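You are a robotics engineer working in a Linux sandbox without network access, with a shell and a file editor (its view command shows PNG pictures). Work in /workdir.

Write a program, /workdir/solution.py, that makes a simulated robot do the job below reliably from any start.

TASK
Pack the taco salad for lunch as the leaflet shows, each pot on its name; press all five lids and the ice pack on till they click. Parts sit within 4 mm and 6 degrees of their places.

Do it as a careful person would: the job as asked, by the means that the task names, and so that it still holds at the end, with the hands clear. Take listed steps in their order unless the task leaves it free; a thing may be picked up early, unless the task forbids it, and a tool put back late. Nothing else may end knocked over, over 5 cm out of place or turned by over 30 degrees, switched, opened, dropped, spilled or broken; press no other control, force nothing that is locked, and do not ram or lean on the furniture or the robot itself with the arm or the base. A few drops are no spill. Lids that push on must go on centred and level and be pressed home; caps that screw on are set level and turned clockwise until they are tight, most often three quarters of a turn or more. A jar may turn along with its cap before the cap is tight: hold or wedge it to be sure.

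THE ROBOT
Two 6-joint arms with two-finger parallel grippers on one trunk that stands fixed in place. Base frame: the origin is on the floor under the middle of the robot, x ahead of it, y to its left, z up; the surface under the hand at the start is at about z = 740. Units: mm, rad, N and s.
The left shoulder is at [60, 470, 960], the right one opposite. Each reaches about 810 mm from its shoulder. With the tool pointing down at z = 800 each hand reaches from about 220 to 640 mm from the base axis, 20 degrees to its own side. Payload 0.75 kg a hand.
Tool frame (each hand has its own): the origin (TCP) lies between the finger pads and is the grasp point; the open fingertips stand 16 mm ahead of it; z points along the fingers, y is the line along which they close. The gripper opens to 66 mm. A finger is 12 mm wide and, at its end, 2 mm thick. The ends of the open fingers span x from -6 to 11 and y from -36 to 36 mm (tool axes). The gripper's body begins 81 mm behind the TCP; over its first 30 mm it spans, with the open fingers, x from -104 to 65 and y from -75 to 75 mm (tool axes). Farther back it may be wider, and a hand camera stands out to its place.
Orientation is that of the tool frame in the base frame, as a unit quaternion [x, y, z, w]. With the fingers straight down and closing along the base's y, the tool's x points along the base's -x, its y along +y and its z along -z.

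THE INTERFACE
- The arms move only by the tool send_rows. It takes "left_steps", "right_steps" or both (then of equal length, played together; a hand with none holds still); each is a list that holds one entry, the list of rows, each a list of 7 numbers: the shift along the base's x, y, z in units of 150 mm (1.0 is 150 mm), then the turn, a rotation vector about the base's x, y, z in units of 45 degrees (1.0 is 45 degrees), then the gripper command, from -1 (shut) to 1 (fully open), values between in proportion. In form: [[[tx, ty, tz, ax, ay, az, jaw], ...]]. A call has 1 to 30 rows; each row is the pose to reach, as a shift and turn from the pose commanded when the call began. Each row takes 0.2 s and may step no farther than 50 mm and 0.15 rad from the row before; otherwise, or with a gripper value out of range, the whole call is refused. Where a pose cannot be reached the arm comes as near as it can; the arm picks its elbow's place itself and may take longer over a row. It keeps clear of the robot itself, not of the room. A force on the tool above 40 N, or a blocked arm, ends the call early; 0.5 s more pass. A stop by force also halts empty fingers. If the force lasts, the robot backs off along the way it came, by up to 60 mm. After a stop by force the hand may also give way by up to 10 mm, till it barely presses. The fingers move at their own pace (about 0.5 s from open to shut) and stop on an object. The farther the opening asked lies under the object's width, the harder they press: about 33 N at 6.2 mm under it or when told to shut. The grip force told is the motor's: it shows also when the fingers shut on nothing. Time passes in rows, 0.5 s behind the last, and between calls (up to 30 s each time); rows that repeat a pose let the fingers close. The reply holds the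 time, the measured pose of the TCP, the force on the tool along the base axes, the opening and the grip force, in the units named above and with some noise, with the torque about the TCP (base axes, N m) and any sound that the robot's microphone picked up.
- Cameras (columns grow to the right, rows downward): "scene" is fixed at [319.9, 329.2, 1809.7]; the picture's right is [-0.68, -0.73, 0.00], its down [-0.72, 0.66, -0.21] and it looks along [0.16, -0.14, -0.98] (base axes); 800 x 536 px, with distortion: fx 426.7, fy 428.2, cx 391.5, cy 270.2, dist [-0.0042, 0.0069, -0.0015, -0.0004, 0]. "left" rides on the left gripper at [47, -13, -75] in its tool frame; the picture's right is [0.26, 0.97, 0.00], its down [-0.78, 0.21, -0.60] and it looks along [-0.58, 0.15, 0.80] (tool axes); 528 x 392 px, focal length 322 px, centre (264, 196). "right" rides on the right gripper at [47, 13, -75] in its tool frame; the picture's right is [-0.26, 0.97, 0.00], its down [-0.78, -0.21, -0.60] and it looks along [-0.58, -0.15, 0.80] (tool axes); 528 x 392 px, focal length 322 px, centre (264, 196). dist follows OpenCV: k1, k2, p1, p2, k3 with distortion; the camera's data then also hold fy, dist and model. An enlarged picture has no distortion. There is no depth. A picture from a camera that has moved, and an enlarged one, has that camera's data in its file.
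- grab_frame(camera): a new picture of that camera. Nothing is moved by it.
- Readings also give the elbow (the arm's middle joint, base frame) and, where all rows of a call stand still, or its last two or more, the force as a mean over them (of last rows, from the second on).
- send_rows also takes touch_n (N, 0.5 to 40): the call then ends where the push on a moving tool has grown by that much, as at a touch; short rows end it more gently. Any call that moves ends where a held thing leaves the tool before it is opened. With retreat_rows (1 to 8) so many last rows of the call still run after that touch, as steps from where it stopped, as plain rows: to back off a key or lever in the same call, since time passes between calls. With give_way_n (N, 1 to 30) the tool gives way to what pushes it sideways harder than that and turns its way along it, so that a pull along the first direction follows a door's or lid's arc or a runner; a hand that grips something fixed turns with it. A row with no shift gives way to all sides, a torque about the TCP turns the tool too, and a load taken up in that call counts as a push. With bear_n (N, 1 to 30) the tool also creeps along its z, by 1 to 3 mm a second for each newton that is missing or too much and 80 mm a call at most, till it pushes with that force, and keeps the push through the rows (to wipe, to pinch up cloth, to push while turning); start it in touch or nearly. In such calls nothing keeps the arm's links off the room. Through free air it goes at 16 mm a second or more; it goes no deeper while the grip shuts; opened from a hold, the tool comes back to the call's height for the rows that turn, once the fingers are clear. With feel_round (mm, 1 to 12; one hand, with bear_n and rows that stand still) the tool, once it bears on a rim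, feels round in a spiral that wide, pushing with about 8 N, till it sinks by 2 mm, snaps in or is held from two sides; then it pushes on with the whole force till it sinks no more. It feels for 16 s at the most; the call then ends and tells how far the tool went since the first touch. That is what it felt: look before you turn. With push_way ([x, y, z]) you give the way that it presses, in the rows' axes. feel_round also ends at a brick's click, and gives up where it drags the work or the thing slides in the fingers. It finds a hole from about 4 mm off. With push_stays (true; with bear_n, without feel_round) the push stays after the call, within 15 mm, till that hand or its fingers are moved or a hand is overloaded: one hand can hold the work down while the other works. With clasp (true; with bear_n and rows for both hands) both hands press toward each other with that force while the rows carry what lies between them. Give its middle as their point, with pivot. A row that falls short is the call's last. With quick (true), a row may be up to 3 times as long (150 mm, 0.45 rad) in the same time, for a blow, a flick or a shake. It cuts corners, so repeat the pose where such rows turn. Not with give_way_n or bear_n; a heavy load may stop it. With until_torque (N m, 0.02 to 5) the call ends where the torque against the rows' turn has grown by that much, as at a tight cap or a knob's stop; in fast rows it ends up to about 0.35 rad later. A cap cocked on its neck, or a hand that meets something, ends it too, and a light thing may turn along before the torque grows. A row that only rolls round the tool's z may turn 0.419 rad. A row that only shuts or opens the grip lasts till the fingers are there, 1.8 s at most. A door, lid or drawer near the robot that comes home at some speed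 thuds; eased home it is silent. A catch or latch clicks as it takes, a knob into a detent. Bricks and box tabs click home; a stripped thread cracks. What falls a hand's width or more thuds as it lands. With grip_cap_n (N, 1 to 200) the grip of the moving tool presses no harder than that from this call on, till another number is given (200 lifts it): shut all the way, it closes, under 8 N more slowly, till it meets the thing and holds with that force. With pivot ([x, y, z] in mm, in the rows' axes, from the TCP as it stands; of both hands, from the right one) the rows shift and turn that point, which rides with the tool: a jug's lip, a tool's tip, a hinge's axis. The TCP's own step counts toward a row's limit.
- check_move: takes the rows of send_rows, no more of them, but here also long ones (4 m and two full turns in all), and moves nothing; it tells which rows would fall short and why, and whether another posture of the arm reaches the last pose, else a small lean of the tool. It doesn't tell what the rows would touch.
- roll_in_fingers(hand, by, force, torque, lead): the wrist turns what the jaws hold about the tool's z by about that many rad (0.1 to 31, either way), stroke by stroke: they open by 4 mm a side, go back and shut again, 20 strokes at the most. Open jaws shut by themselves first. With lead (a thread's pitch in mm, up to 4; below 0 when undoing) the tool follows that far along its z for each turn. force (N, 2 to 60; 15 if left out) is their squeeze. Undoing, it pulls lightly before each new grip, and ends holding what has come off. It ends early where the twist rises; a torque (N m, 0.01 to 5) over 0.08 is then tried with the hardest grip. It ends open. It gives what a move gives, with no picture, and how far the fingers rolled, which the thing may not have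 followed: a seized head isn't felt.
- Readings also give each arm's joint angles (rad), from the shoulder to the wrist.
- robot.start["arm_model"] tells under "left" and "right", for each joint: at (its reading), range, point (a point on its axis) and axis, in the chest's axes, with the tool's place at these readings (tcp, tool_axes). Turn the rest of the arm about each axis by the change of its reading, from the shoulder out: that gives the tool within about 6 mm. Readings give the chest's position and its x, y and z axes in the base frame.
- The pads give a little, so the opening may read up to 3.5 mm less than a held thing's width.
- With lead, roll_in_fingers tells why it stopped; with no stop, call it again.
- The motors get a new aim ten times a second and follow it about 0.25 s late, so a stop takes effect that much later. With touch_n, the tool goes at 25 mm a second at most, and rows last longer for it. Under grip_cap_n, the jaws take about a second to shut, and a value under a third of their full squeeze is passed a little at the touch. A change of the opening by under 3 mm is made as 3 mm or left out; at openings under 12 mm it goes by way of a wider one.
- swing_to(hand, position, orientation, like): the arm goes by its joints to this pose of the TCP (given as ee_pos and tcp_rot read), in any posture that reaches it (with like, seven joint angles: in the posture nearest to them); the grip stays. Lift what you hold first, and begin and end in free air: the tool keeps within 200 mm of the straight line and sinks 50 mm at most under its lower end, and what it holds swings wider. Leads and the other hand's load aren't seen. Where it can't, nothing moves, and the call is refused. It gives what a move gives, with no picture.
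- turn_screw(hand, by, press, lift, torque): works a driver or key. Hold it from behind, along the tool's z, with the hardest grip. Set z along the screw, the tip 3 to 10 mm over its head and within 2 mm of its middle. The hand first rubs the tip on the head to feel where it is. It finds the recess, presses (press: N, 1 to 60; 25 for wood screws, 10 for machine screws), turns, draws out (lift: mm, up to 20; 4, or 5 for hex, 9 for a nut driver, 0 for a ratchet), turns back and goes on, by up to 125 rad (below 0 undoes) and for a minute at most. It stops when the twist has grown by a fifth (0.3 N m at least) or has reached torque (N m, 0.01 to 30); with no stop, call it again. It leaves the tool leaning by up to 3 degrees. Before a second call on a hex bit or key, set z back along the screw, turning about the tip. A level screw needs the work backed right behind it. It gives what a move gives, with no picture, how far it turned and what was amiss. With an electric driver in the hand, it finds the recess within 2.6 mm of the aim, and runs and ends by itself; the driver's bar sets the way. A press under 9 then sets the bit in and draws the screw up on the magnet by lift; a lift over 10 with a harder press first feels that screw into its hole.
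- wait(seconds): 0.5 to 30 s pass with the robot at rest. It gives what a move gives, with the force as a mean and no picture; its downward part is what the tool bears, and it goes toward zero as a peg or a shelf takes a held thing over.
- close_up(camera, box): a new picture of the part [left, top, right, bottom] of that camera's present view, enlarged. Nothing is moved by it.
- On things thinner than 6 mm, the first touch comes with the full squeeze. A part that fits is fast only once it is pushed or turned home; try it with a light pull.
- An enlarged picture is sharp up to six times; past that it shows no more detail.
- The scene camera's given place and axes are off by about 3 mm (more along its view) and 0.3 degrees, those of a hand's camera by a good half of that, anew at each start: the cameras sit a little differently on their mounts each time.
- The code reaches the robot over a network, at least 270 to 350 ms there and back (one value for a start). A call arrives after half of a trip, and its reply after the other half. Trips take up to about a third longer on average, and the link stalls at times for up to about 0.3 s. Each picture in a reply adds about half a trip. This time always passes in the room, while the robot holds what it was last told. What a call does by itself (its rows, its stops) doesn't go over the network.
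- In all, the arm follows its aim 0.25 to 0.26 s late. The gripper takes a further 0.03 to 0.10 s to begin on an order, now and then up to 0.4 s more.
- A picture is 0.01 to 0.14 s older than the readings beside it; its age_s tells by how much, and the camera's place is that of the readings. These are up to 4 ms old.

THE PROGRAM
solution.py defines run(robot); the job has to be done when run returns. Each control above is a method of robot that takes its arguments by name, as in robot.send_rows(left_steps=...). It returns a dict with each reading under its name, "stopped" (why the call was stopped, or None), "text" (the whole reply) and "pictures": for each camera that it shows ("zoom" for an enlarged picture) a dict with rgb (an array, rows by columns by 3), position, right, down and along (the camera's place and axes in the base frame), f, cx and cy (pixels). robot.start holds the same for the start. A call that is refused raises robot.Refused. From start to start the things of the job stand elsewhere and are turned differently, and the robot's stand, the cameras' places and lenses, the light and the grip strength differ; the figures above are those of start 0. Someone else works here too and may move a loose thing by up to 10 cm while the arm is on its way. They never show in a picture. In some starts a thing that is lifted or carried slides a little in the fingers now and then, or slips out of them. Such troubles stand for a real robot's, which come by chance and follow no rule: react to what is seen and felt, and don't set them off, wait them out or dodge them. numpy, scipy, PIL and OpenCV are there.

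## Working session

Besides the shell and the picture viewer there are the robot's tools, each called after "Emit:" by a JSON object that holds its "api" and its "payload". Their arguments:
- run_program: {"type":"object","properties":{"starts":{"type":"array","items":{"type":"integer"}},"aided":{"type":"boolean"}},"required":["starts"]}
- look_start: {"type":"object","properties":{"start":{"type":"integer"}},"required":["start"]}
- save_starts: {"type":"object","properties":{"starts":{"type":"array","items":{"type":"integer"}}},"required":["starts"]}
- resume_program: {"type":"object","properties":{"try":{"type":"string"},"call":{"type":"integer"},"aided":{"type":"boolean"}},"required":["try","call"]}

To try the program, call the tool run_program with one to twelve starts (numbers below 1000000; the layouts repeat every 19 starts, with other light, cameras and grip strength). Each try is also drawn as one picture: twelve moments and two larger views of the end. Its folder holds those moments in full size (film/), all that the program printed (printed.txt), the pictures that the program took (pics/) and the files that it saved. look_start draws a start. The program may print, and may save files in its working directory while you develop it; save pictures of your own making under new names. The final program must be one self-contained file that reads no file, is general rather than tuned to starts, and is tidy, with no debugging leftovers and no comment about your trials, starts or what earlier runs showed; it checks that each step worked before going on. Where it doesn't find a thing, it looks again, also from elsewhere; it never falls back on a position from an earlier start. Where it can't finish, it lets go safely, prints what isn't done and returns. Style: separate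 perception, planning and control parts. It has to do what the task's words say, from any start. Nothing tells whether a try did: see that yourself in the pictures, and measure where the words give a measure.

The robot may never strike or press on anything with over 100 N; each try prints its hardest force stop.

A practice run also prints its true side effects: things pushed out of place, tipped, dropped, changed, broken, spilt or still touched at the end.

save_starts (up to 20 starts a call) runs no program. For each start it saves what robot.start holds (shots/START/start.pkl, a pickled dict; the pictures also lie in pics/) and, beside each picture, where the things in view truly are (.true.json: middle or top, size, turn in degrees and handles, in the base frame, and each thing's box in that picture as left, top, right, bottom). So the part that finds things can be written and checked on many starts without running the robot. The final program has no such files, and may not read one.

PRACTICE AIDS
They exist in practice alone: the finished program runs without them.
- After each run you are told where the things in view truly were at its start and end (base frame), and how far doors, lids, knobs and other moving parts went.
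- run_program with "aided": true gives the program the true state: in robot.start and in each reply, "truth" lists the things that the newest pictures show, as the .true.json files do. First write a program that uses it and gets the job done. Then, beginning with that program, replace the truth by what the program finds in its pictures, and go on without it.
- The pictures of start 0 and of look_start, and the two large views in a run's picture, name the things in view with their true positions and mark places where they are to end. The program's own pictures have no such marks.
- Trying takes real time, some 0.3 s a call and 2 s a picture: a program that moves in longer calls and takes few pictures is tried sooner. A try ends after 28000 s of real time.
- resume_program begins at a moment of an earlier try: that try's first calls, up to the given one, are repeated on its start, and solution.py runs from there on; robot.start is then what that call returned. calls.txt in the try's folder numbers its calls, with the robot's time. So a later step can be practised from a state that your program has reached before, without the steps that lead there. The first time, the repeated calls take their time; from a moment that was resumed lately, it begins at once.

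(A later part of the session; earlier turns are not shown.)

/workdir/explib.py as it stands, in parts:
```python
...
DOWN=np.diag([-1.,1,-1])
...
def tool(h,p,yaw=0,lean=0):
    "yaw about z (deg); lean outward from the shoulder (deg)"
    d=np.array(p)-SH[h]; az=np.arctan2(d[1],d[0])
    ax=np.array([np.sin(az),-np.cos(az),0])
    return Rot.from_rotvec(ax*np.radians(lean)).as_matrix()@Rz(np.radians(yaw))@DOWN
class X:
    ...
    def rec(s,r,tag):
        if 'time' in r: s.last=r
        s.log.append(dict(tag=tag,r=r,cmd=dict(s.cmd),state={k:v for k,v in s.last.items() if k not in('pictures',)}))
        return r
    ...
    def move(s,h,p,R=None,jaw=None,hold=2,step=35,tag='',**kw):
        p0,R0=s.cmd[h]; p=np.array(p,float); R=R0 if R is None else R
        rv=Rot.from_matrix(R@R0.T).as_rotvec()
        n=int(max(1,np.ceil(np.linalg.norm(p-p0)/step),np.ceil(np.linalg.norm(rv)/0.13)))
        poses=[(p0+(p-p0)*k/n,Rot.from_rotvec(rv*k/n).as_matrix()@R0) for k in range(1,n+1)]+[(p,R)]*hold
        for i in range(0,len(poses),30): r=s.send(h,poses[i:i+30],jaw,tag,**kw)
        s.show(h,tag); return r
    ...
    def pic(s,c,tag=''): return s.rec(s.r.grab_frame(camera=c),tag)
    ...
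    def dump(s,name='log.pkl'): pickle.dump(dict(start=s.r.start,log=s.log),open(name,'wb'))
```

```bash
cd /workdir; cat > solution.py <<'EOF'
import sys,os
sys.path.insert(0,'/workdir')
from explib import *
def view(x,h,tgt,dist,yaw,lean,tag):
    # put tgt on the camera axis at this distance
    tgt=np.array(tgt,float); p=tgt+[0,0,100]
    s=-1 if h=='left' else 1
    c=np.array([47,13*s,-75.]); a=np.array([-0.47,-0.12*s,0.87]); a/=np.linalg.norm(a)
    for _ in range(4):
        R=tool(h,p,yaw,lean); p=tgt-R@(c+a*dist)
    x.move(h,p,R,tag=tag,hold=3); x.pic(h,tag)
def run(robot):
    x=X(robot)
    x.move('right',[300,-400,1050]); 
    x.move('left',[250,480,1050])
    x.pic('scene','s')
    H=[554,283,750]
    for i,(d,yaw,lean) in enumerate([(260,0,0),(200,0,0),(170,0,0),(200,-45,0),(200,-90,0),(200,-135,0),(200,-170,15),(200,-90,15),(200,0,20),(200,0,-15),(200,45,0),(200,90,0),(200,125,0),(200,90,15),(200,0,0),(300,0,-25),(200,0,0)]):
        view(x,'left',H,d,yaw,lean,f'H{i}')
    T=[470,52,800]
    for i,(d,yaw,lean) in enumerate([(260,0,0),(200,-45,0),(220,-90,0),(200,0,20)]):
        view(x,'left',T,d,yaw,lean,f'T{i}')
    for i,(d,yaw,lean) in enumerate([(200,0,0),(160,0,0),(160,0,25)]):
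        view(x,'left',[421,216,770],d,yaw,lean,f'P{i}')
    x.move('left',[250,480,1050],DOWN)
    for n,tg in [('L',[399,-188,755]),('TL',[562,-204,755]),('I',[321,-309,760]),('F',[312,-163,750])]:
        for i,(d,yaw,lean) in enumerate([(200,0,0),(150,0,0),(160,70,0),(160,0,25)]):
            view(x,'right',tg,d,yaw,lean,f'{n}{i}')
    x.dump()
EOF
cat > sheet.py <<'EOF'
import sys,pickle,cv2,numpy as np,glob,re
def lastrun(): return sorted(glob.glob('/workdir/runs/*'))[-1]
def pics(run):
    d=pickle.load(open(run+'/log.pkl','rb'))
    return [(e['tag'],k,p,e) for e in d['log'] for k,p in e['r'].get('pictures',{}).items()]
def sheet(ims,cols=3,out='/workdir/tmp/sheet.png',scale=1):
    h=max(i.shape[0] for t,i in ims); w=max(i.shape[1] for t,i in ims)
    rows=-(-len(ims)//cols); S=np.zeros((rows*h,cols*w,3),np.uint8)
    for k,(t,i) in enumerate(ims):
        i=np.ascontiguousarray(i[...,::-1]); cv2.putText(i,t,(5,22),0,.7,(0,255,255),2)
        S[k//cols*h:k//cols*h+i.shape[0],k%cols*w:k%cols*w+i.shape[1]]=i
    if scale!=1: S=cv2.resize(S,None,fx=scale,fy=scale,interpolation=cv2.INTER_AREA)
    cv2.imwrite(out,S)
if __name__=='__main__':
    run=lastrun() if sys.argv[1]=='-' else glob.glob(f'/workdir/runs/{sys.argv[1]}*')[0]
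    ims=[(t,p['rgb']) for t,k,p,e in pics(run) if re.fullmatch(sys.argv[2],t)]
    sheet(ims,int(sys.argv[3]) if len(sys.argv)>3 else 3,scale=float(sys.argv[4]) if len(sys.argv)>4 else 1)
EOF
```

```text
(no output)
```

Emit:
{"api": "run_program", "payload": {"starts": [16]}}

```text
start 16: the program ran to its end; ended at 136 s after 84 calls; force stops 0; side effects: lunch tub is still touched; picture: runs/004_start16/film.png
truly, at the start (base frame, mm): salad tub middle [470.0, 52.0, 785.0], turned -89.0 degrees; pot holder middle [554.0, 283.0, 759.0], turned -88.0 degrees; mince pot middle [273.0, 201.0, 766.0], turned 22.0 degrees; bean pot middle [281.0, 337.0, 768.0], turned -16.0 degrees; tomato pot middle [354.0, 331.0, 768.0], turned -69.0 degrees; cheese pot middle [421.0, 216.0, 768.0], turned -130.0 degrees; travel fork middle [312.0, -163.0, 752.0], turned -87.0 degrees; pot lid middle [395.0, -116.0, 753.0], turned -87.0 degrees; pot lid middle [399.0, -188.0, 753.0], turned -87.0 degrees; pot lid middle [403.0, -260.0, 753.0], turned -87.0 degrees; pot lid middle [416.0, -335.0, 753.0], turned -66.0 degrees; tub lid middle [562.0, -204.0, 751.0], turned -93.0 degrees; ice pack middle [321.0, -309.0, 758.0], turned -87.0 degrees; prep board middle [356.0, -227.0, 743.0], turned -87.0 degrees; prep board middle [360.0, 300.0, 743.0], turned -90.0 degrees
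truly, at the end (base frame, mm): salad tub middle [386.0, 208.0, 856.0], turned -110.0 degrees; pot holder middle [555.0, 302.0, 759.0], turned -95.0 degrees; mince pot middle [262.0, 213.0, 761.0], turned 61.0 degrees; tomato pot middle [342.0, 394.0, 768.0], turned -73.0 degrees; cheese pot middle [406.0, 306.0, 768.0], turned -137.0 degrees; travel fork middle [312.0, -163.0, 752.0], turned -87.0 degrees; pot lid middle [395.0, -116.0, 753.0], turned -87.0 degrees; pot lid middle [399.0, -188.0, 753.0], turned -87.0 degrees; pot lid middle [403.0, -260.0, 753.0], turned -87.0 degrees; pot lid middle [416.0, -335.0, 753.0], turned -66.0 degrees; tub lid middle [562.0, -204.0, 751.0], turned -93.0 degrees; ice pack middle [321.0, -309.0, 758.0], turned -87.0 degrees; prep board middle [356.0, -227.0, 743.0], turned -87.0 degrees; prep board middle [346.0, 366.0, 743.0], turned -93.0 degrees
] w 66.1 q [0.794, 0.346, 0.0, 1.81, -0.002, 0.99, 0.792] 
L1 right t 88.4 cmd [ 375.2 -182.9  811. ] err [-6.4 -4.5  1.4] [-0.23  0.   -0.11] F [-3.2, -2.5, 2.2] w 66.1 q [0.742, 0.461, 0.0, 1.796, -0.002, 0.888, 0.744] 
L2 right t 92.2 cmd [ 383.4 -212.6  819.7] err [-3.2 -0.2 -5. ] [-0.07  1.49  0.21] F [3.9, 3.4, -2.8] w 66.1 q [0.67, 0.447, 0.0, 1.812, 0.017, 0.904, -0.567] 
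L3 right t 96.0 cmd [ 351.6 -199.3  806.7] err [-3.2 -2.3 -3.1] [-0.21  0.36 -0.33] F [3.8, 2.6, -3.9] w 66.1 q [0.75, 0.281, 0.0, 2.255, -0.016, 0.178, 0.771] 
TL0 right t 98.8 cmd [ 514.6 -192.9  854.7] err [-3.4  1.2 -3.5] [ 0.11 -0.11 -0.34] F [-4.7, -3.4, 0.0] w 66.1 q [0.553, 0.73, 0.0, 1.155, 0.0, 1.253, 0.557] 
TL1 right t 101.0 cmd [ 538.2 -198.9  811. ] err [-3.6 -0.3 -4.4] [-0.23  0.23 -0.11] F [-4.8, -3.4, 1.6] w 66.1 q [0.518, 0.86, 0.0, 1.065, 0.0, 1.222, 0.518] 
TL2 right t 104.8 cmd [ 546.4 -228.6  819.7] err [ -5.9  -1.5 -15.5] [-0.08  2.32 -0.36] F [3.5, 2.1, -2.9] w 66.1 q [0.457, 0.852, 0.0, 1.089, 0.017, 1.237, -0.766] 
TL3 right t 108.6 cmd [ 511.5 -210.4  804.6] err [ -4.5  -1.7 -11.4] [-0.37  0.99  0.16] F [4.5, 2.5, -3.1] w 66.1 q [0.52, 0.579, 0.0, 1.735, 0.017, 0.412, 0.503] 
I0 right t 112.0 cmd [ 273.6 -297.9  859.7] err [-0.   0.1  0.5] [ 0.   -0.23 -0.23] F [1.1, 1.6, -0.7] w 66.1 q [0.681, -0.024, 0.0, 2.332, -0.002, 0.833, 0.684] 
I1 right t 114.2 cmd [ 297.2 -303.9  816. ] err [-3.  -0.2  3.9] [ 0.23 -0.34  0.  ] F [0.0, 0.6, 1.9] w 66.1 q [0.618, 0.119, 0.0, 2.334, 0.0, 0.684, 0.616] 
I2 right t 118.0 cmd [ 305.4 -333.6  824.7] err [-3.9 -1.4  0.2] [ 0.44  1.57 -0.2 ] F [2.5, 1.3, -2.7] w 66.1 q [0.496, 0.091, 0.0, 2.346, 0.028, 0.726, -0.747] 
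I3 right t 121.9 cmd [ 271.8 -317.6  810.5] err [-1.2 -1.   3. ] [ 0.41 -0.15  0.05] F [3.0, 0.8, -0.3] w 66.1 q [0.616, -0.061, 0.0, 2.744, 0.494, 0.017, 0.124] 
F0 right t 125.4 cmd [ 264.6 -151.9  849.7] err [ 1.1 -4.1  2.1] [-0.11 -0.69  0.  ] F [-2.8, -2.9, 0.4] w 66.1 q [0.997, 0.265, 0.0, 1.958, -0.014, 0.913, 1.004] 
F1 right t 127.6 cmd [ 288.2 -157.9  806. ] err [-1.3 -2.   3.8] [ 0.   -0.69 -0.11] F [-0.6, -1.5, 0.4] w 66.1 q [0.944, 0.377, 0.0, 1.957, -0.014, 0.801, 0.955] 
F2 right t 131.4 cmd [ 296.4 -187.6  814.7] err [-0.9 -1.5 -2.7] [-0.08  0.92 -0.2 ] F [2.5, 3.6, -3.0] w 66.1 q [0.867, 0.339, 0.0, 2.014, 0.017, 0.801, -0.365] 
F3 right t 135.3 cmd [ 268.2 -178.1  803.8] err [-0.5 -2.9 -1.8] [-0.33  0.04 -0.39] F [2.0, 2.2, -1.8] w 66.1 q [0.951, 0.204, 0.0, 2.402, -0.047, 0.103, 1.002]
```

```bash
cd /workdir; cut -c1-200 $(ls -d runs/* | tail -1)/printed.txt | head -22; python3 sheet.py - 'H(0|2|4|6|8|11)|T0|T2|P1' 3
```

```text
 right t 2.3 cmd [ 300. -400. 1050.] err [-0.3  2.4  3.5] [ 0.34 -0.23 -0.12] F [2.5, 1.7, 0.6] w 66.1 q [0.293, -0.353, 0.0, 1.951, 0.0, 1.552, 0.29] 
 left t 5.7 cmd [ 250.  480. 1050.] err [3.7 1.8 4.6] [-1.03  0.    0.  ] F [2.3, -0.5, 1.0] w 66.1 q [-0.066, -0.545, 0.0, 2.093, 0.005, 1.6, -0.07] 
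H0 left t 9.5 cmd [478.3 264.7 902.1] err [-5.7  2.7  2.8] [-0.23  0.46 -0.11] F [-5.0, 1.9, 0.2] w 66.1 q [0.452, 0.431, 0.0, 1.492, 0.009, 1.227, 0.449] 
H1 left t 11.7 cmd [506.6 271.9 849.7] err [-6.4  3.   4. ] [-0.11  0.92  0.23] F [-5.2, 1.6, 1.5] w 66.1 q [0.414, 0.571, 0.0, 1.435, 0.009, 1.15, 0.414] 
H2 left t 13.7 cmd [520.8 275.5 823.5] err [-8.1  4.3  1.7] [-0.23  0.8   0.  ] F [-5.7, 2.1, 2.0] w 66.1 q [0.394, 0.644, 0.0, 1.41, 0.009, 1.101, 0.389] 
H3 left t 16.9 cmd [512.7 308.7 849.7] err [-3.9  1.6 -9.9] [-0.23  2.45  0.08] F [4.0, -0.7, -1.7] w 66.1 q [0.333, 0.592, 0.0, 1.45, 0.019, 1.14, -0.459] 
H4 left t 20.1 cmd [542.9 330.4 849.7] err [-4.3  0.3  0.6] [-0.16  1.78  0.32] F [-4.8, 1.2, -0.4] w 66.1 q [0.278, 0.639, 0.0, 1.325, 0.012, 1.206, -1.293] 
H5 left t 23.3 cmd [579.7 324.3 849.7] err [-3.4 -0.5  0.1] [0.64 1.75 0.43] F [-6.7, 2.2, -1.1] w 66.1 q [0.276, 0.785, 0.0, 1.056, -0.002, 1.332, -2.072] 
H6 left t 26.3 cmd [572.9 310.2 855.9] err [ -4.4   2.9 -12.2] [1.71 2.82 0.6 ] F [5.6, -2.3, -1.9] w 66.1 q [0.307, 0.614, 0.0, 1.41, -0.023, 0.909, -2.642] 
H7 left t 30.3 cmd [518.9 337.3 840.1] err [-4.8  0.7 -8.5] [ 0.33  2.87 -0.47] F [4.8, -1.7, -1.8] w 66.1 q [0.278, 0.464, 0.0, 1.73, 0.016, 0.738, -1.311] 
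H8 left t 34.8 cmd [477.6 284.8 830.4] err [-4.7  3.3 -5.7] [-0.05  1.48 -0.11] F [3.6, -1.4, -2.0] w 66.1 q [0.408, 0.379, 0.0, 1.936, 0.03, 0.501, 0.384] 
H9 left t 37.6 cmd [531.4 260.9 856.3] err [-3.9  2.3  0.8] [-0.64  0.53  0.34] F [-7.1, 3.2, 0.4] w 66.1 q [0.412, 0.878, 0.0, 0.88, 0.012, 1.649, 0.414] 
H10 left t 40.8 cmd [528.3 241.7 849.7] err [ -5.    2.5 -10.9] [0.66 1.39 0.03] F [5.2, -2.5, -0.6] w 66.1 q [0.452, 0.712, 0.0, 1.232, 0.002, 1.223, 1.237] 
H11 left t 44.0 cmd [565.1 235.6 849.7] err [-4.4  0.5 -0.6] [ 0.81 -0.32 -0.4 ] F [-7.3, 4.4, 0.2] w 66.1 q [0.442, 0.827, 0.0, 0.983, -0.014, 1.333, 2.007] 
H12 left t 46.8 cmd [590.3 250.6 849.7] err [-3.8  1.7 -0.6] [ 1.24  0.39 -0.28] F [-7.7, 3.5, 0.5] w 66.1 q [0.398, 0.927, 0.0, 0.791, -0.017, 1.44, 2.576] 
H13 left t 49.8 cmd [540.8 246.9 854.1] err [ -5.2   4.4 -11.3] [1.37 1.13 0.59] F [4.9, -2.7, -1.3] w 66.1 q [0.436, 0.574, 0.0, 1.491, -0.021, 0.843, 2.026] 
H14 left t 54.2 cmd [506.6 271.9 849.7] err [-3.6  3.5  0.7] [-0.57  0.57  0.23] F [-4.7, 2.1, 0.1] w 66.1 q [0.408, 0.578, 0.0, 1.436, 0.016, 1.133, 0.405] 
H15 left t 56.4 cmd [535.5 219.9 950.3] err [ -8.9  17.3 -26.2] [-3.67 -5.23  0.18] F [-3.8, 2.4, -0.4] w 66.1 q [0.461, 1.08, 0.0, 0.276, 0.009, 2.115, 0.463] 
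H16 left t 59.2 cmd [506.6 271.9 849.7] err [-11.5  17.9 -36.2] [-3.32 -4.47  0.11] F [3.6, -1.8, -1.9] w 66.1 q [0.382, 0.548, 0.0, 1.637, 0.031, 0.862, 0.363] 
T0 left t 62.8 cmd [394.3  33.7 952.1] err [-10.4  15.6 -26.9] [-3.44 -5.73 -0.23] F [-4.3, 4.4, -0.2] w 66.1 q [0.932, 0.579, 0.0, 1.175, -0.045, 1.281, 0.935] 
T1 left t 66.0 cmd [428.7  77.7 899.7] err [ -9.5  15.1 -26.2] [-6.95 -1.21 -0.12] F [0.2, 0.1, 1.6] w 66.1 q [0.782, 0.6, 0.0, 1.319, 0.079, 1.124, -0.037] 
T2 left t 69.2 cmd [456.5 108.8 917.2] err [-10.1  18.1 -27.8] [-5.6   4.95  0.08] F [-4.5, 3.5, -0.5] w 66.1 q [0.675, 0.642, 0.0, 1.187, 0.134, 1.321, -0.93] 
```

View /workdir/tmp/sheet.png

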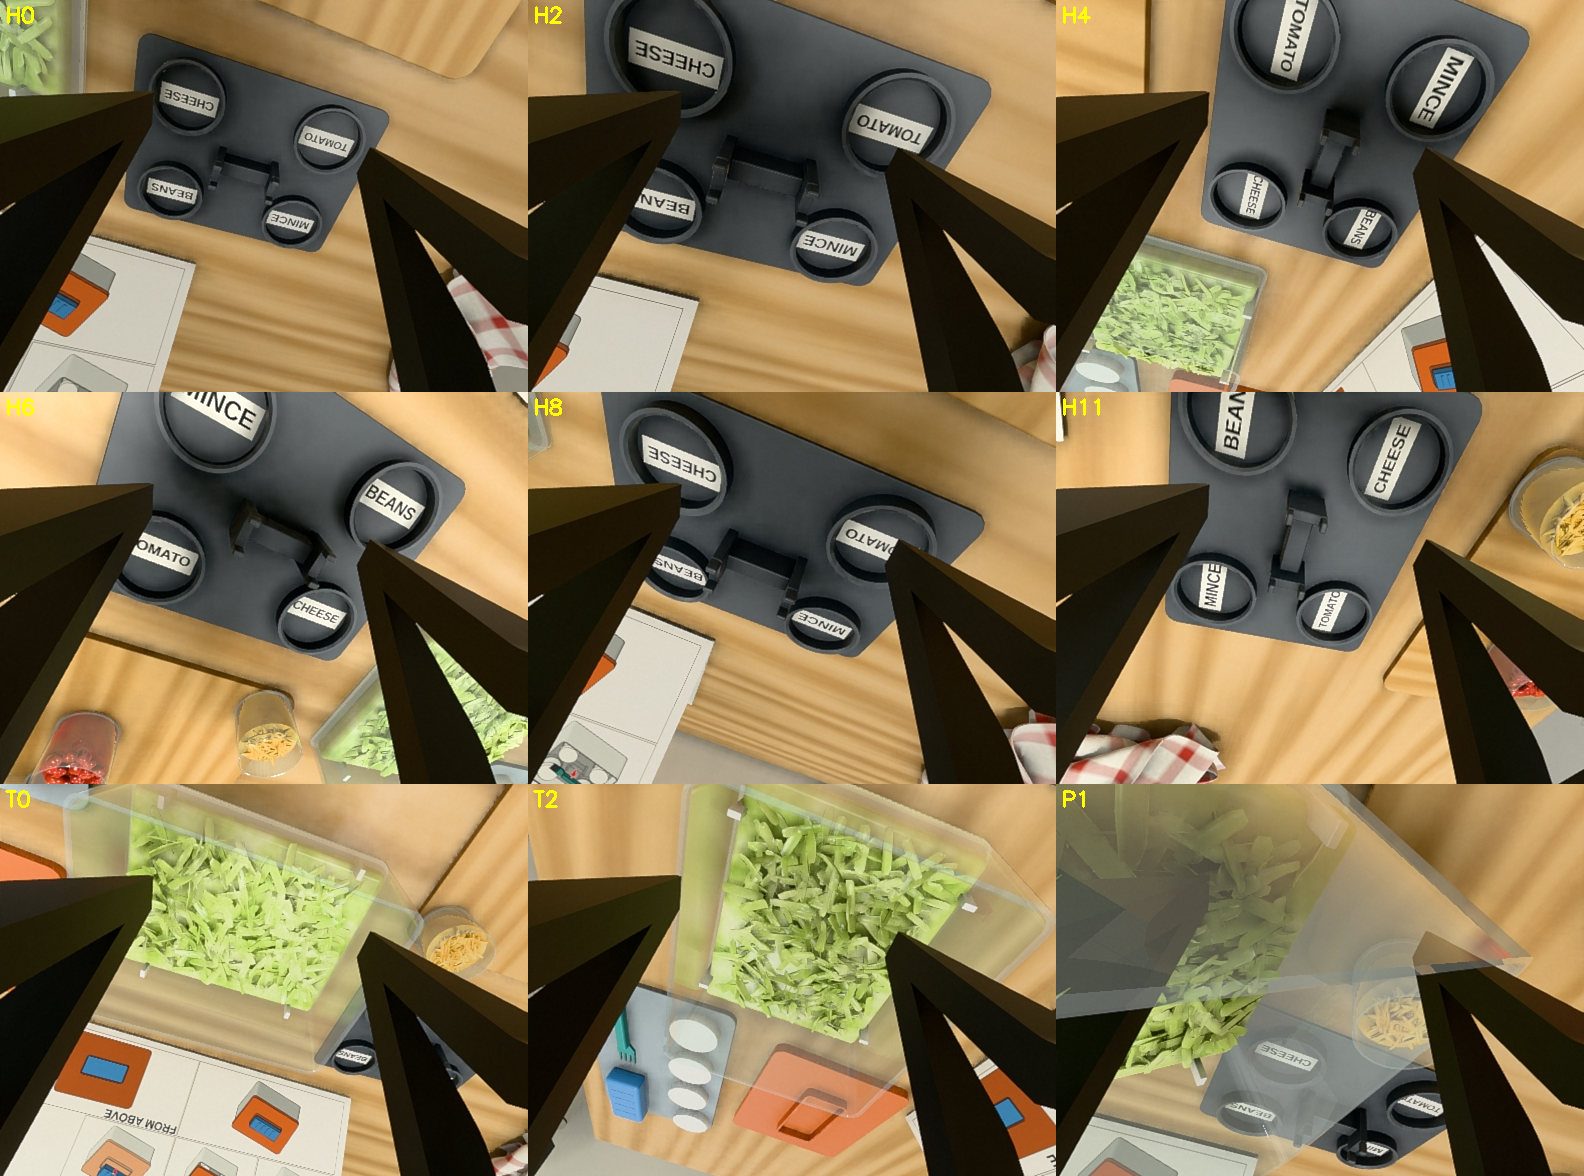

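```bash
cd /workdir
cat > vis0.py <<'EOF'
import numpy as np, cv2
from scipy.spatial.transform import Rotation as Rot
def camR(p): 
    M=np.array([p['right'],p['down'],p['along']],float).T
    u,_,v=np.linalg.svd(M); return u@v
def proj(P,c,R,f,cx,cy):
    Q=(P-c)@R
    return np.c_[f*Q[:,0]/Q[:,2]+cx-.5,f*Q[:,1]/Q[:,2]+cy-.5]
def circle(c,r,z,n=48):
    a=np.arange(n)*2*np.pi/n
    return np.c_[c[0]+r*np.cos(a),c[1]+r*np.sin(a),np.full(n,z)],np.c_[np.cos(a),np.sin(a),0*a]
def rrect(c,hx,hy,r,z,ns=(24,20),nc=4,margin=0.):
    P=[];N=[]
    for s in (1,-1):
        for t in np.linspace(-1,1,ns[0]+2)[1:-1]: P.append([t*(hx-r-margin),s*hy]);N.append([0,s])
        for t in np.linspace(-1,1,ns[1]+2)[1:-1]: P.append([s*hx,t*(hy-r-margin)]);N.append([s,0])
    for sx in(1,-1):
        for sy in(1,-1):
            for a in (np.arange(nc)+.5)/max(nc,1)*np.pi/2:
                n=[sx*np.cos(a),sy*np.sin(a)];P.append([sx*(hx-r)+r*n[0],sy*(hy-r)+r*n[1]]);N.append(n)
    P=np.array(P)+c;N=np.array(N,float)
    return np.c_[P,np.full(len(P),z)],np.c_[N,np.zeros(len(N))]
def search(img,uv,n,rng,pol):
    t=np.arange(-rng-1,rng+1.01,.5); tg=np.c_[-n[:,1],n[:,0]]
    prof=0
    for o in(-1,0,1):
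        X=uv[:,None,:]+t[None,:,None]*n[:,None,:]+o*tg[:,None,:]
        prof=prof+cv2.remap(img,X[...,0].astype('f4'),X[...,1].astype('f4'),cv2.INTER_LINEAR,borderMode=cv2.BORDER_REPLICATE)/3
    g=(prof[:,2:]-prof[:,:-2]); g=np.where(pol[:,None]==0,abs(g),g*pol[:,None]); tt=t[1:-1]
    k=np.argmax((g*np.exp(-.5*(tt/rng)**2))[:,1:-1],1)+1; i=np.arange(len(k))
    a,b,c=g[i,k-1],g[i,k],g[i,k+1]
    return tt[k]+.5*np.clip(.5*(a-c)/np.minimum(a-2*b+c,-1e-6),-1,1),b
EOF
cat > tmp/ba.py <<'EOF'
import sys; sys.path.insert(0,'/workdir')
from vis0 import *; from sheet import *
from scipy.optimize import least_squares
L=[(t,p,e) for t,k,p,e in pics('/workdir/runs/004_start16') if t[0]=='H' and t!='H15']
fm=np.median([p['rgb'].mean(2) for t,p,e in L],0)<45
fm=cv2.dilate(fm.astype('u1'),np.ones((9,9)))
O=np.array([554,283,740.]); RO=Rot.from_euler('z',-88,degrees=True).as_matrix()
names='hx hy cr t rx ry ri ro rh lx ly lz f'.split()
g0=np.array([95.5,75.5,8,3,55,40,24.3,27.3,13,21,6.5,3.2,322.4])
def model(g):
    hx,hy,cr,t,rx,ry,ri,ro,rh,lx,ly,lz,f=g; M=[]
    M.append((*rrect([0,0],hx,hy,cr,t),1,0))
    M.append((*rrect([0,0],hx,hy,cr,0),1,1))
    for sx in(1,-1):
        for sy in(1,-1):
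            c=[sx*rx,sy*ry]
            M.append((*rrect(c,lx,ly,0,lz,(10,3),0),-1,2))
            M.append((*circle(c,ri,rh,24),1,3))
            M.append((*circle(c,ro,rh,24),-1,4))
            M.append((*circle(c,ro,t,24),1,5))
    return np.vstack([m[0] for m in M])@RO.T+O,np.vstack([m[1] for m in M])@RO.T,np.concatenate([[m[2]]*len(m[0]) for m in M]),np.concatenate([[m[3]]*len(m[0]) for m in M])
def pose(p,d): return np.array(p['position'])+d[:3],Rot.from_rotvec(d[3:]/200).as_matrix()@camR(p)
def obs(p,d,g,rng,kinds):
    P,N,pol,kind=model(g); c,R=pose(p,d)
    uv=proj(P,c,R,g[-1],264,196); T=np.cross([0,0,1],N)
    tg=proj(P+T*.1,c,R,g[-1],264,196)-uv; n=np.c_[tg[:,1],-tg[:,0]]; n/=np.linalg.norm(n,axis=1)[:,None]
    n*=np.sign(((proj(P+N*.1,c,R,g[-1],264,196)-uv)*n).sum(1))[:,None]
    facing=((c-P)*N).sum(1)/np.linalg.norm(c-P,axis=1)
    ok=np.isin(kind,kinds)&(uv>3).all(1)&(uv<[524,388]).all(1)
    ok&=np.select([kind==0,kind==1,kind==3,kind==4,kind==5],[facing<0,facing>0,facing<-.2,facing>.2,facing>.2],True)
    ok[ok]=fm[uv[ok,1].astype(int),uv[ok,0].astype(int)]==0
    # label hidden by ring wall
    Pl=(P-O)@RO; cl=(c-O)@RO; hit=Pl+(cl-Pl)*((g[8]-Pl[:,2])/(cl[2]-Pl[:,2]))[:,None]
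    rr=np.hypot(abs(hit[:,0])-g[4],abs(hit[:,1])-g[5]); ok&=~((kind==2)&(rr>g[6]-1))
    img=cv2.GaussianBlur(p['rgb'].astype('f4').mean(2),(0,0),.6)
    off,s=search(img,uv,n,rng,pol); ok&=s>np.where(kind<3,12,3)
    return np.where(ok)[0],(uv+off[:,None]*n)[ok],n[ok]
def res(p,d,g,o,P=None):
    P=model(g)[0] if P is None else P; c,R=pose(p,d); return ((proj(P[o[0]],c,R,g[-1],264,196)-o[1])*o[2]).sum(1)
D=np.zeros((len(L),6)); g=g0.copy()
for i,(t,p,e) in enumerate(L):
    for rng,k in[(35,[0,1]),(20,[0,1]),(10,[0,1]),(5,[0,1,2]),(3,[0,1,2])]:
        o=obs(p,D[i],g,rng,k); P=model(g)[0]
        D[i]=least_squares(lambda d:np.r_[res(p,d,g,o,P),d*.02],D[i],loss='cauchy',f_scale=rng/6).x
for it,rng in enumerate([4,3,2,1.5]):
    Os=[obs(p,D[i],g,rng,range(6)) for i,(t,p,e) in enumerate(L)]
    def F(x):
        gg=x[:len(g)]; P=model(gg)[0]; DD=x[len(g):].reshape(-1,6)
        return np.concatenate([res(p,DD[i],gg,Os[i],P) for i,(t,p,e) in enumerate(L)]+[[(gg[0]+gg[1]-171)*50]])
    s=least_squares(F,np.r_[g,D.ravel()],loss='cauchy',f_scale=.5,max_nfev=12); g=s.x[:len(g)]; D=s.x[len(g):].reshape(-1,6)
    print(dict(zip(names,g.round(2).tolist())),np.median(abs(s.fun)))
ims=[]; out=[]
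for i,(t,p,e) in enumerate(L):
    c,R=pose(p,D[i]); tp=np.array(e['state']['left_ee_pos']); dR=R@camR(p).T
    tt=c+dR@(tp-p['position'])
    TR=Rot.from_quat(e['state']['left_tcp_rot']).as_matrix()
    print(t,'tcp err',(tt-tp).round(1),'rot',np.degrees(D[i,3:]/200).round(2),'in tool',(TR.T@(tt-tp)).round(1),(TR.T@np.degrees(D[i,3:]/200)).round(2),len(Os[i][0]),np.median(abs(res(p,D[i],g,Os[i]))).round(2))
    out.append((e['state'],tt,dR@TR))
    im=cv2.resize(p['rgb'],None,fx=1.5,fy=1.5)
    for u in proj(model(g)[0][Os[i][0]],c,R,g[-1],264,196): cv2.circle(im,tuple((u*1.5+.25).round().astype(int)),1,(255,0,0),-1)
    ims.append((t,im))
sheet([ims[2],ims[6]],2); pickle.dump(out,open('/workdir/tmp/ba.pkl','wb'))
EOF
time python3 tmp/ba.py
```

```text
{'hx': 95.46, 'hy': 75.54, 'cr': 9.21, 't': 2.25, 'rx': 55.04, 'ry': 41.91, 'ri': 23.41, 'ro': 26.82, 'rh': 11.68, 'lx': 21.15, 'ly': 4.85, 'lz': 2.89, 'f': 322.09} 0.1835164711473468
{'hx': 95.45, 'hy': 75.55, 'cr': 10.66, 't': 1.6, 'rx': 55.01, 'ry': 41.98, 'ri': 23.41, 'ro': 26.87, 'rh': 10.97, 'lx': 21.11, 'ly': 4.78, 'lz': 2.36, 'f': 320.45} 0.12214086398996457
{'hx': 95.45, 'hy': 75.55, 'cr': 10.65, 't': 1.56, 'rx': 55.01, 'ry': 41.97, 'ri': 23.42, 'ro': 26.85, 'rh': 10.91, 'lx': 21.11, 'ly': 4.79, 'lz': 2.35, 'f': 320.59} 0.11137490122888874
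{'hx': 95.45, 'hy': 75.55, 'cr': 10.66, 't': 1.54, 'rx': 55.01, 'ry': 41.97, 'ri': 23.42, 'ro': 26.84, 'rh': 10.89, 'lx': 21.1, 'ly': 4.79, 'lz': 2.34, 'f': 320.68} 0.10940071043918281
H0 tcp err [ 1.6  3.7 -2.1] rot [-1.29  2.85  4.63] in tool [-1.6  3.7  2.1] [ 1.33  2.83 -4.63] 187 0.09
H1 tcp err [ 1.5  3.5 -1.8] rot [-1.35  2.79  4.76] in tool [-1.6  3.5  1.8] [ 1.42  2.79 -4.74] 190 0.08
H2 tcp err [ 1.3  3.4 -1.9] rot [-1.41  2.71  4.78] in tool [-1.3  3.4  1.9] [ 1.48  2.69 -4.77] 183 0.1
H3 tcp err [ 2.1  0.8 -2.2] rot [-1.31  2.61  4.85] in tool [-1.   2.2  2.1] [ 2.9   0.76 -4.8 ] 167 0.07
H4 tcp err [ 1.2 -1.5 -1.8] rot [-1.4   2.47  4.7 ] in tool [-1.5  1.2  1.8] [ 2.46 -1.53 -4.67] 190 0.11
H5 tcp err [-0.6 -1.4 -1.9] rot [-1.6   2.41  4.5 ] in tool [-1.4  0.6  1.9] [ 0.53 -2.97 -4.42] 158 0.11
H6 tcp err [-0.9  0.2 -3.8] rot [-2.23  2.5   4.84] in tool [-1.5 -0.7  3.5] [-0.77 -2.44 -5.29] 172 0.14
H7 tcp err [ 2.2 -0.1 -3.6] rot [-2.06  2.56  5.15] in tool [0.2 1.5 4. ] [ 2.18 -0.99 -5.62] 210 0.14
H8 tcp err [ 3.6  4.8 -4. ] rot [-2.17  3.11  5.09] in tool [-2.4  5.4  4.2] [ 0.54  2.32 -5.88] 183 0.13
H9 tcp err [ 0.2  3.6 -0.1] rot [-0.76  2.45  4.07] in tool [-0.3  3.6  0.4] [ 1.7   2.81 -3.51] 186 0.08
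H10 tcp err [-0.4  4.6 -1.7] rot [-1.35  2.79  4.66] in tool [-3.   3.5  1.7] [-0.98  3.05 -4.59] 175 0.09
H11 tcp err [ -47.6 -116.2  -87.4] rot [ 33.67  -4.97 -10.31] in tool [117.8  47.3  85.5] [  4.88 -33.65  10.43] 101 0.28
H12 tcp err [-2.8  2.8 -1.7] rot [-1.59  2.71  4.16] in tool [-3.8  0.7  1.8] [-3.22 -0.26 -4.09] 161 0.1
H13 tcp err [ -18.6 -139.1  -64. ] rot [32.6  -2.21 -3.64] in tool [133.2  34.4  69.8] [  1.86 -31.    10.79] 99 0.37
H14 tcp err [ 1.5  3.5 -1.9] rot [-1.38  2.81  4.74] in tool [-1.6  3.5  1.9] [ 1.42  2.77 -4.75] 188 0.09
H16 tcp err [ 2.   3.  -2.8] rot [-1.58  2.93  5.07] in tool [-1.8  3.2  2.8] [ 1.16  2.63 -5.34] 179 0.12
real	0m7.541s
user	0m11.683s
sys	0m0.148s
```

View /workdir/tmp/sheet.png

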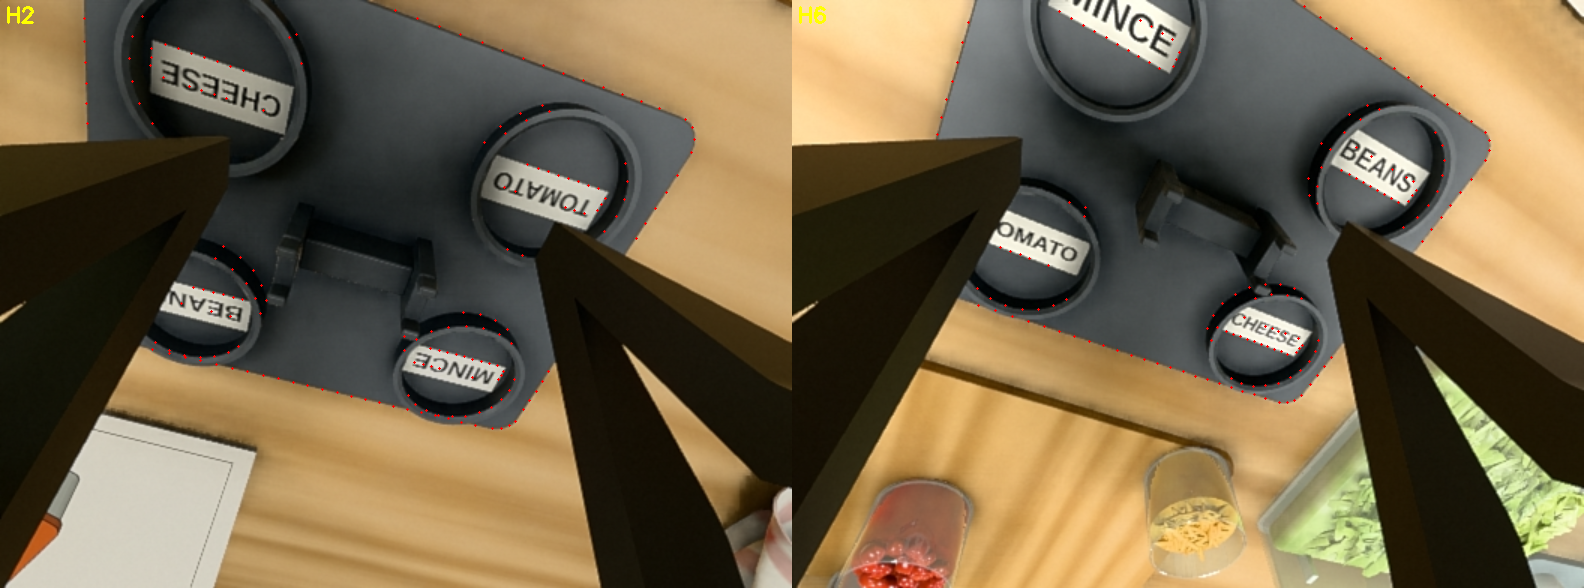

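```bash
cd /workdir; python3 sheet.py 004 'L1|L2|L3|TL1|TL2|I1|I2|F1|F2' 3
```

```text
(no output)
```

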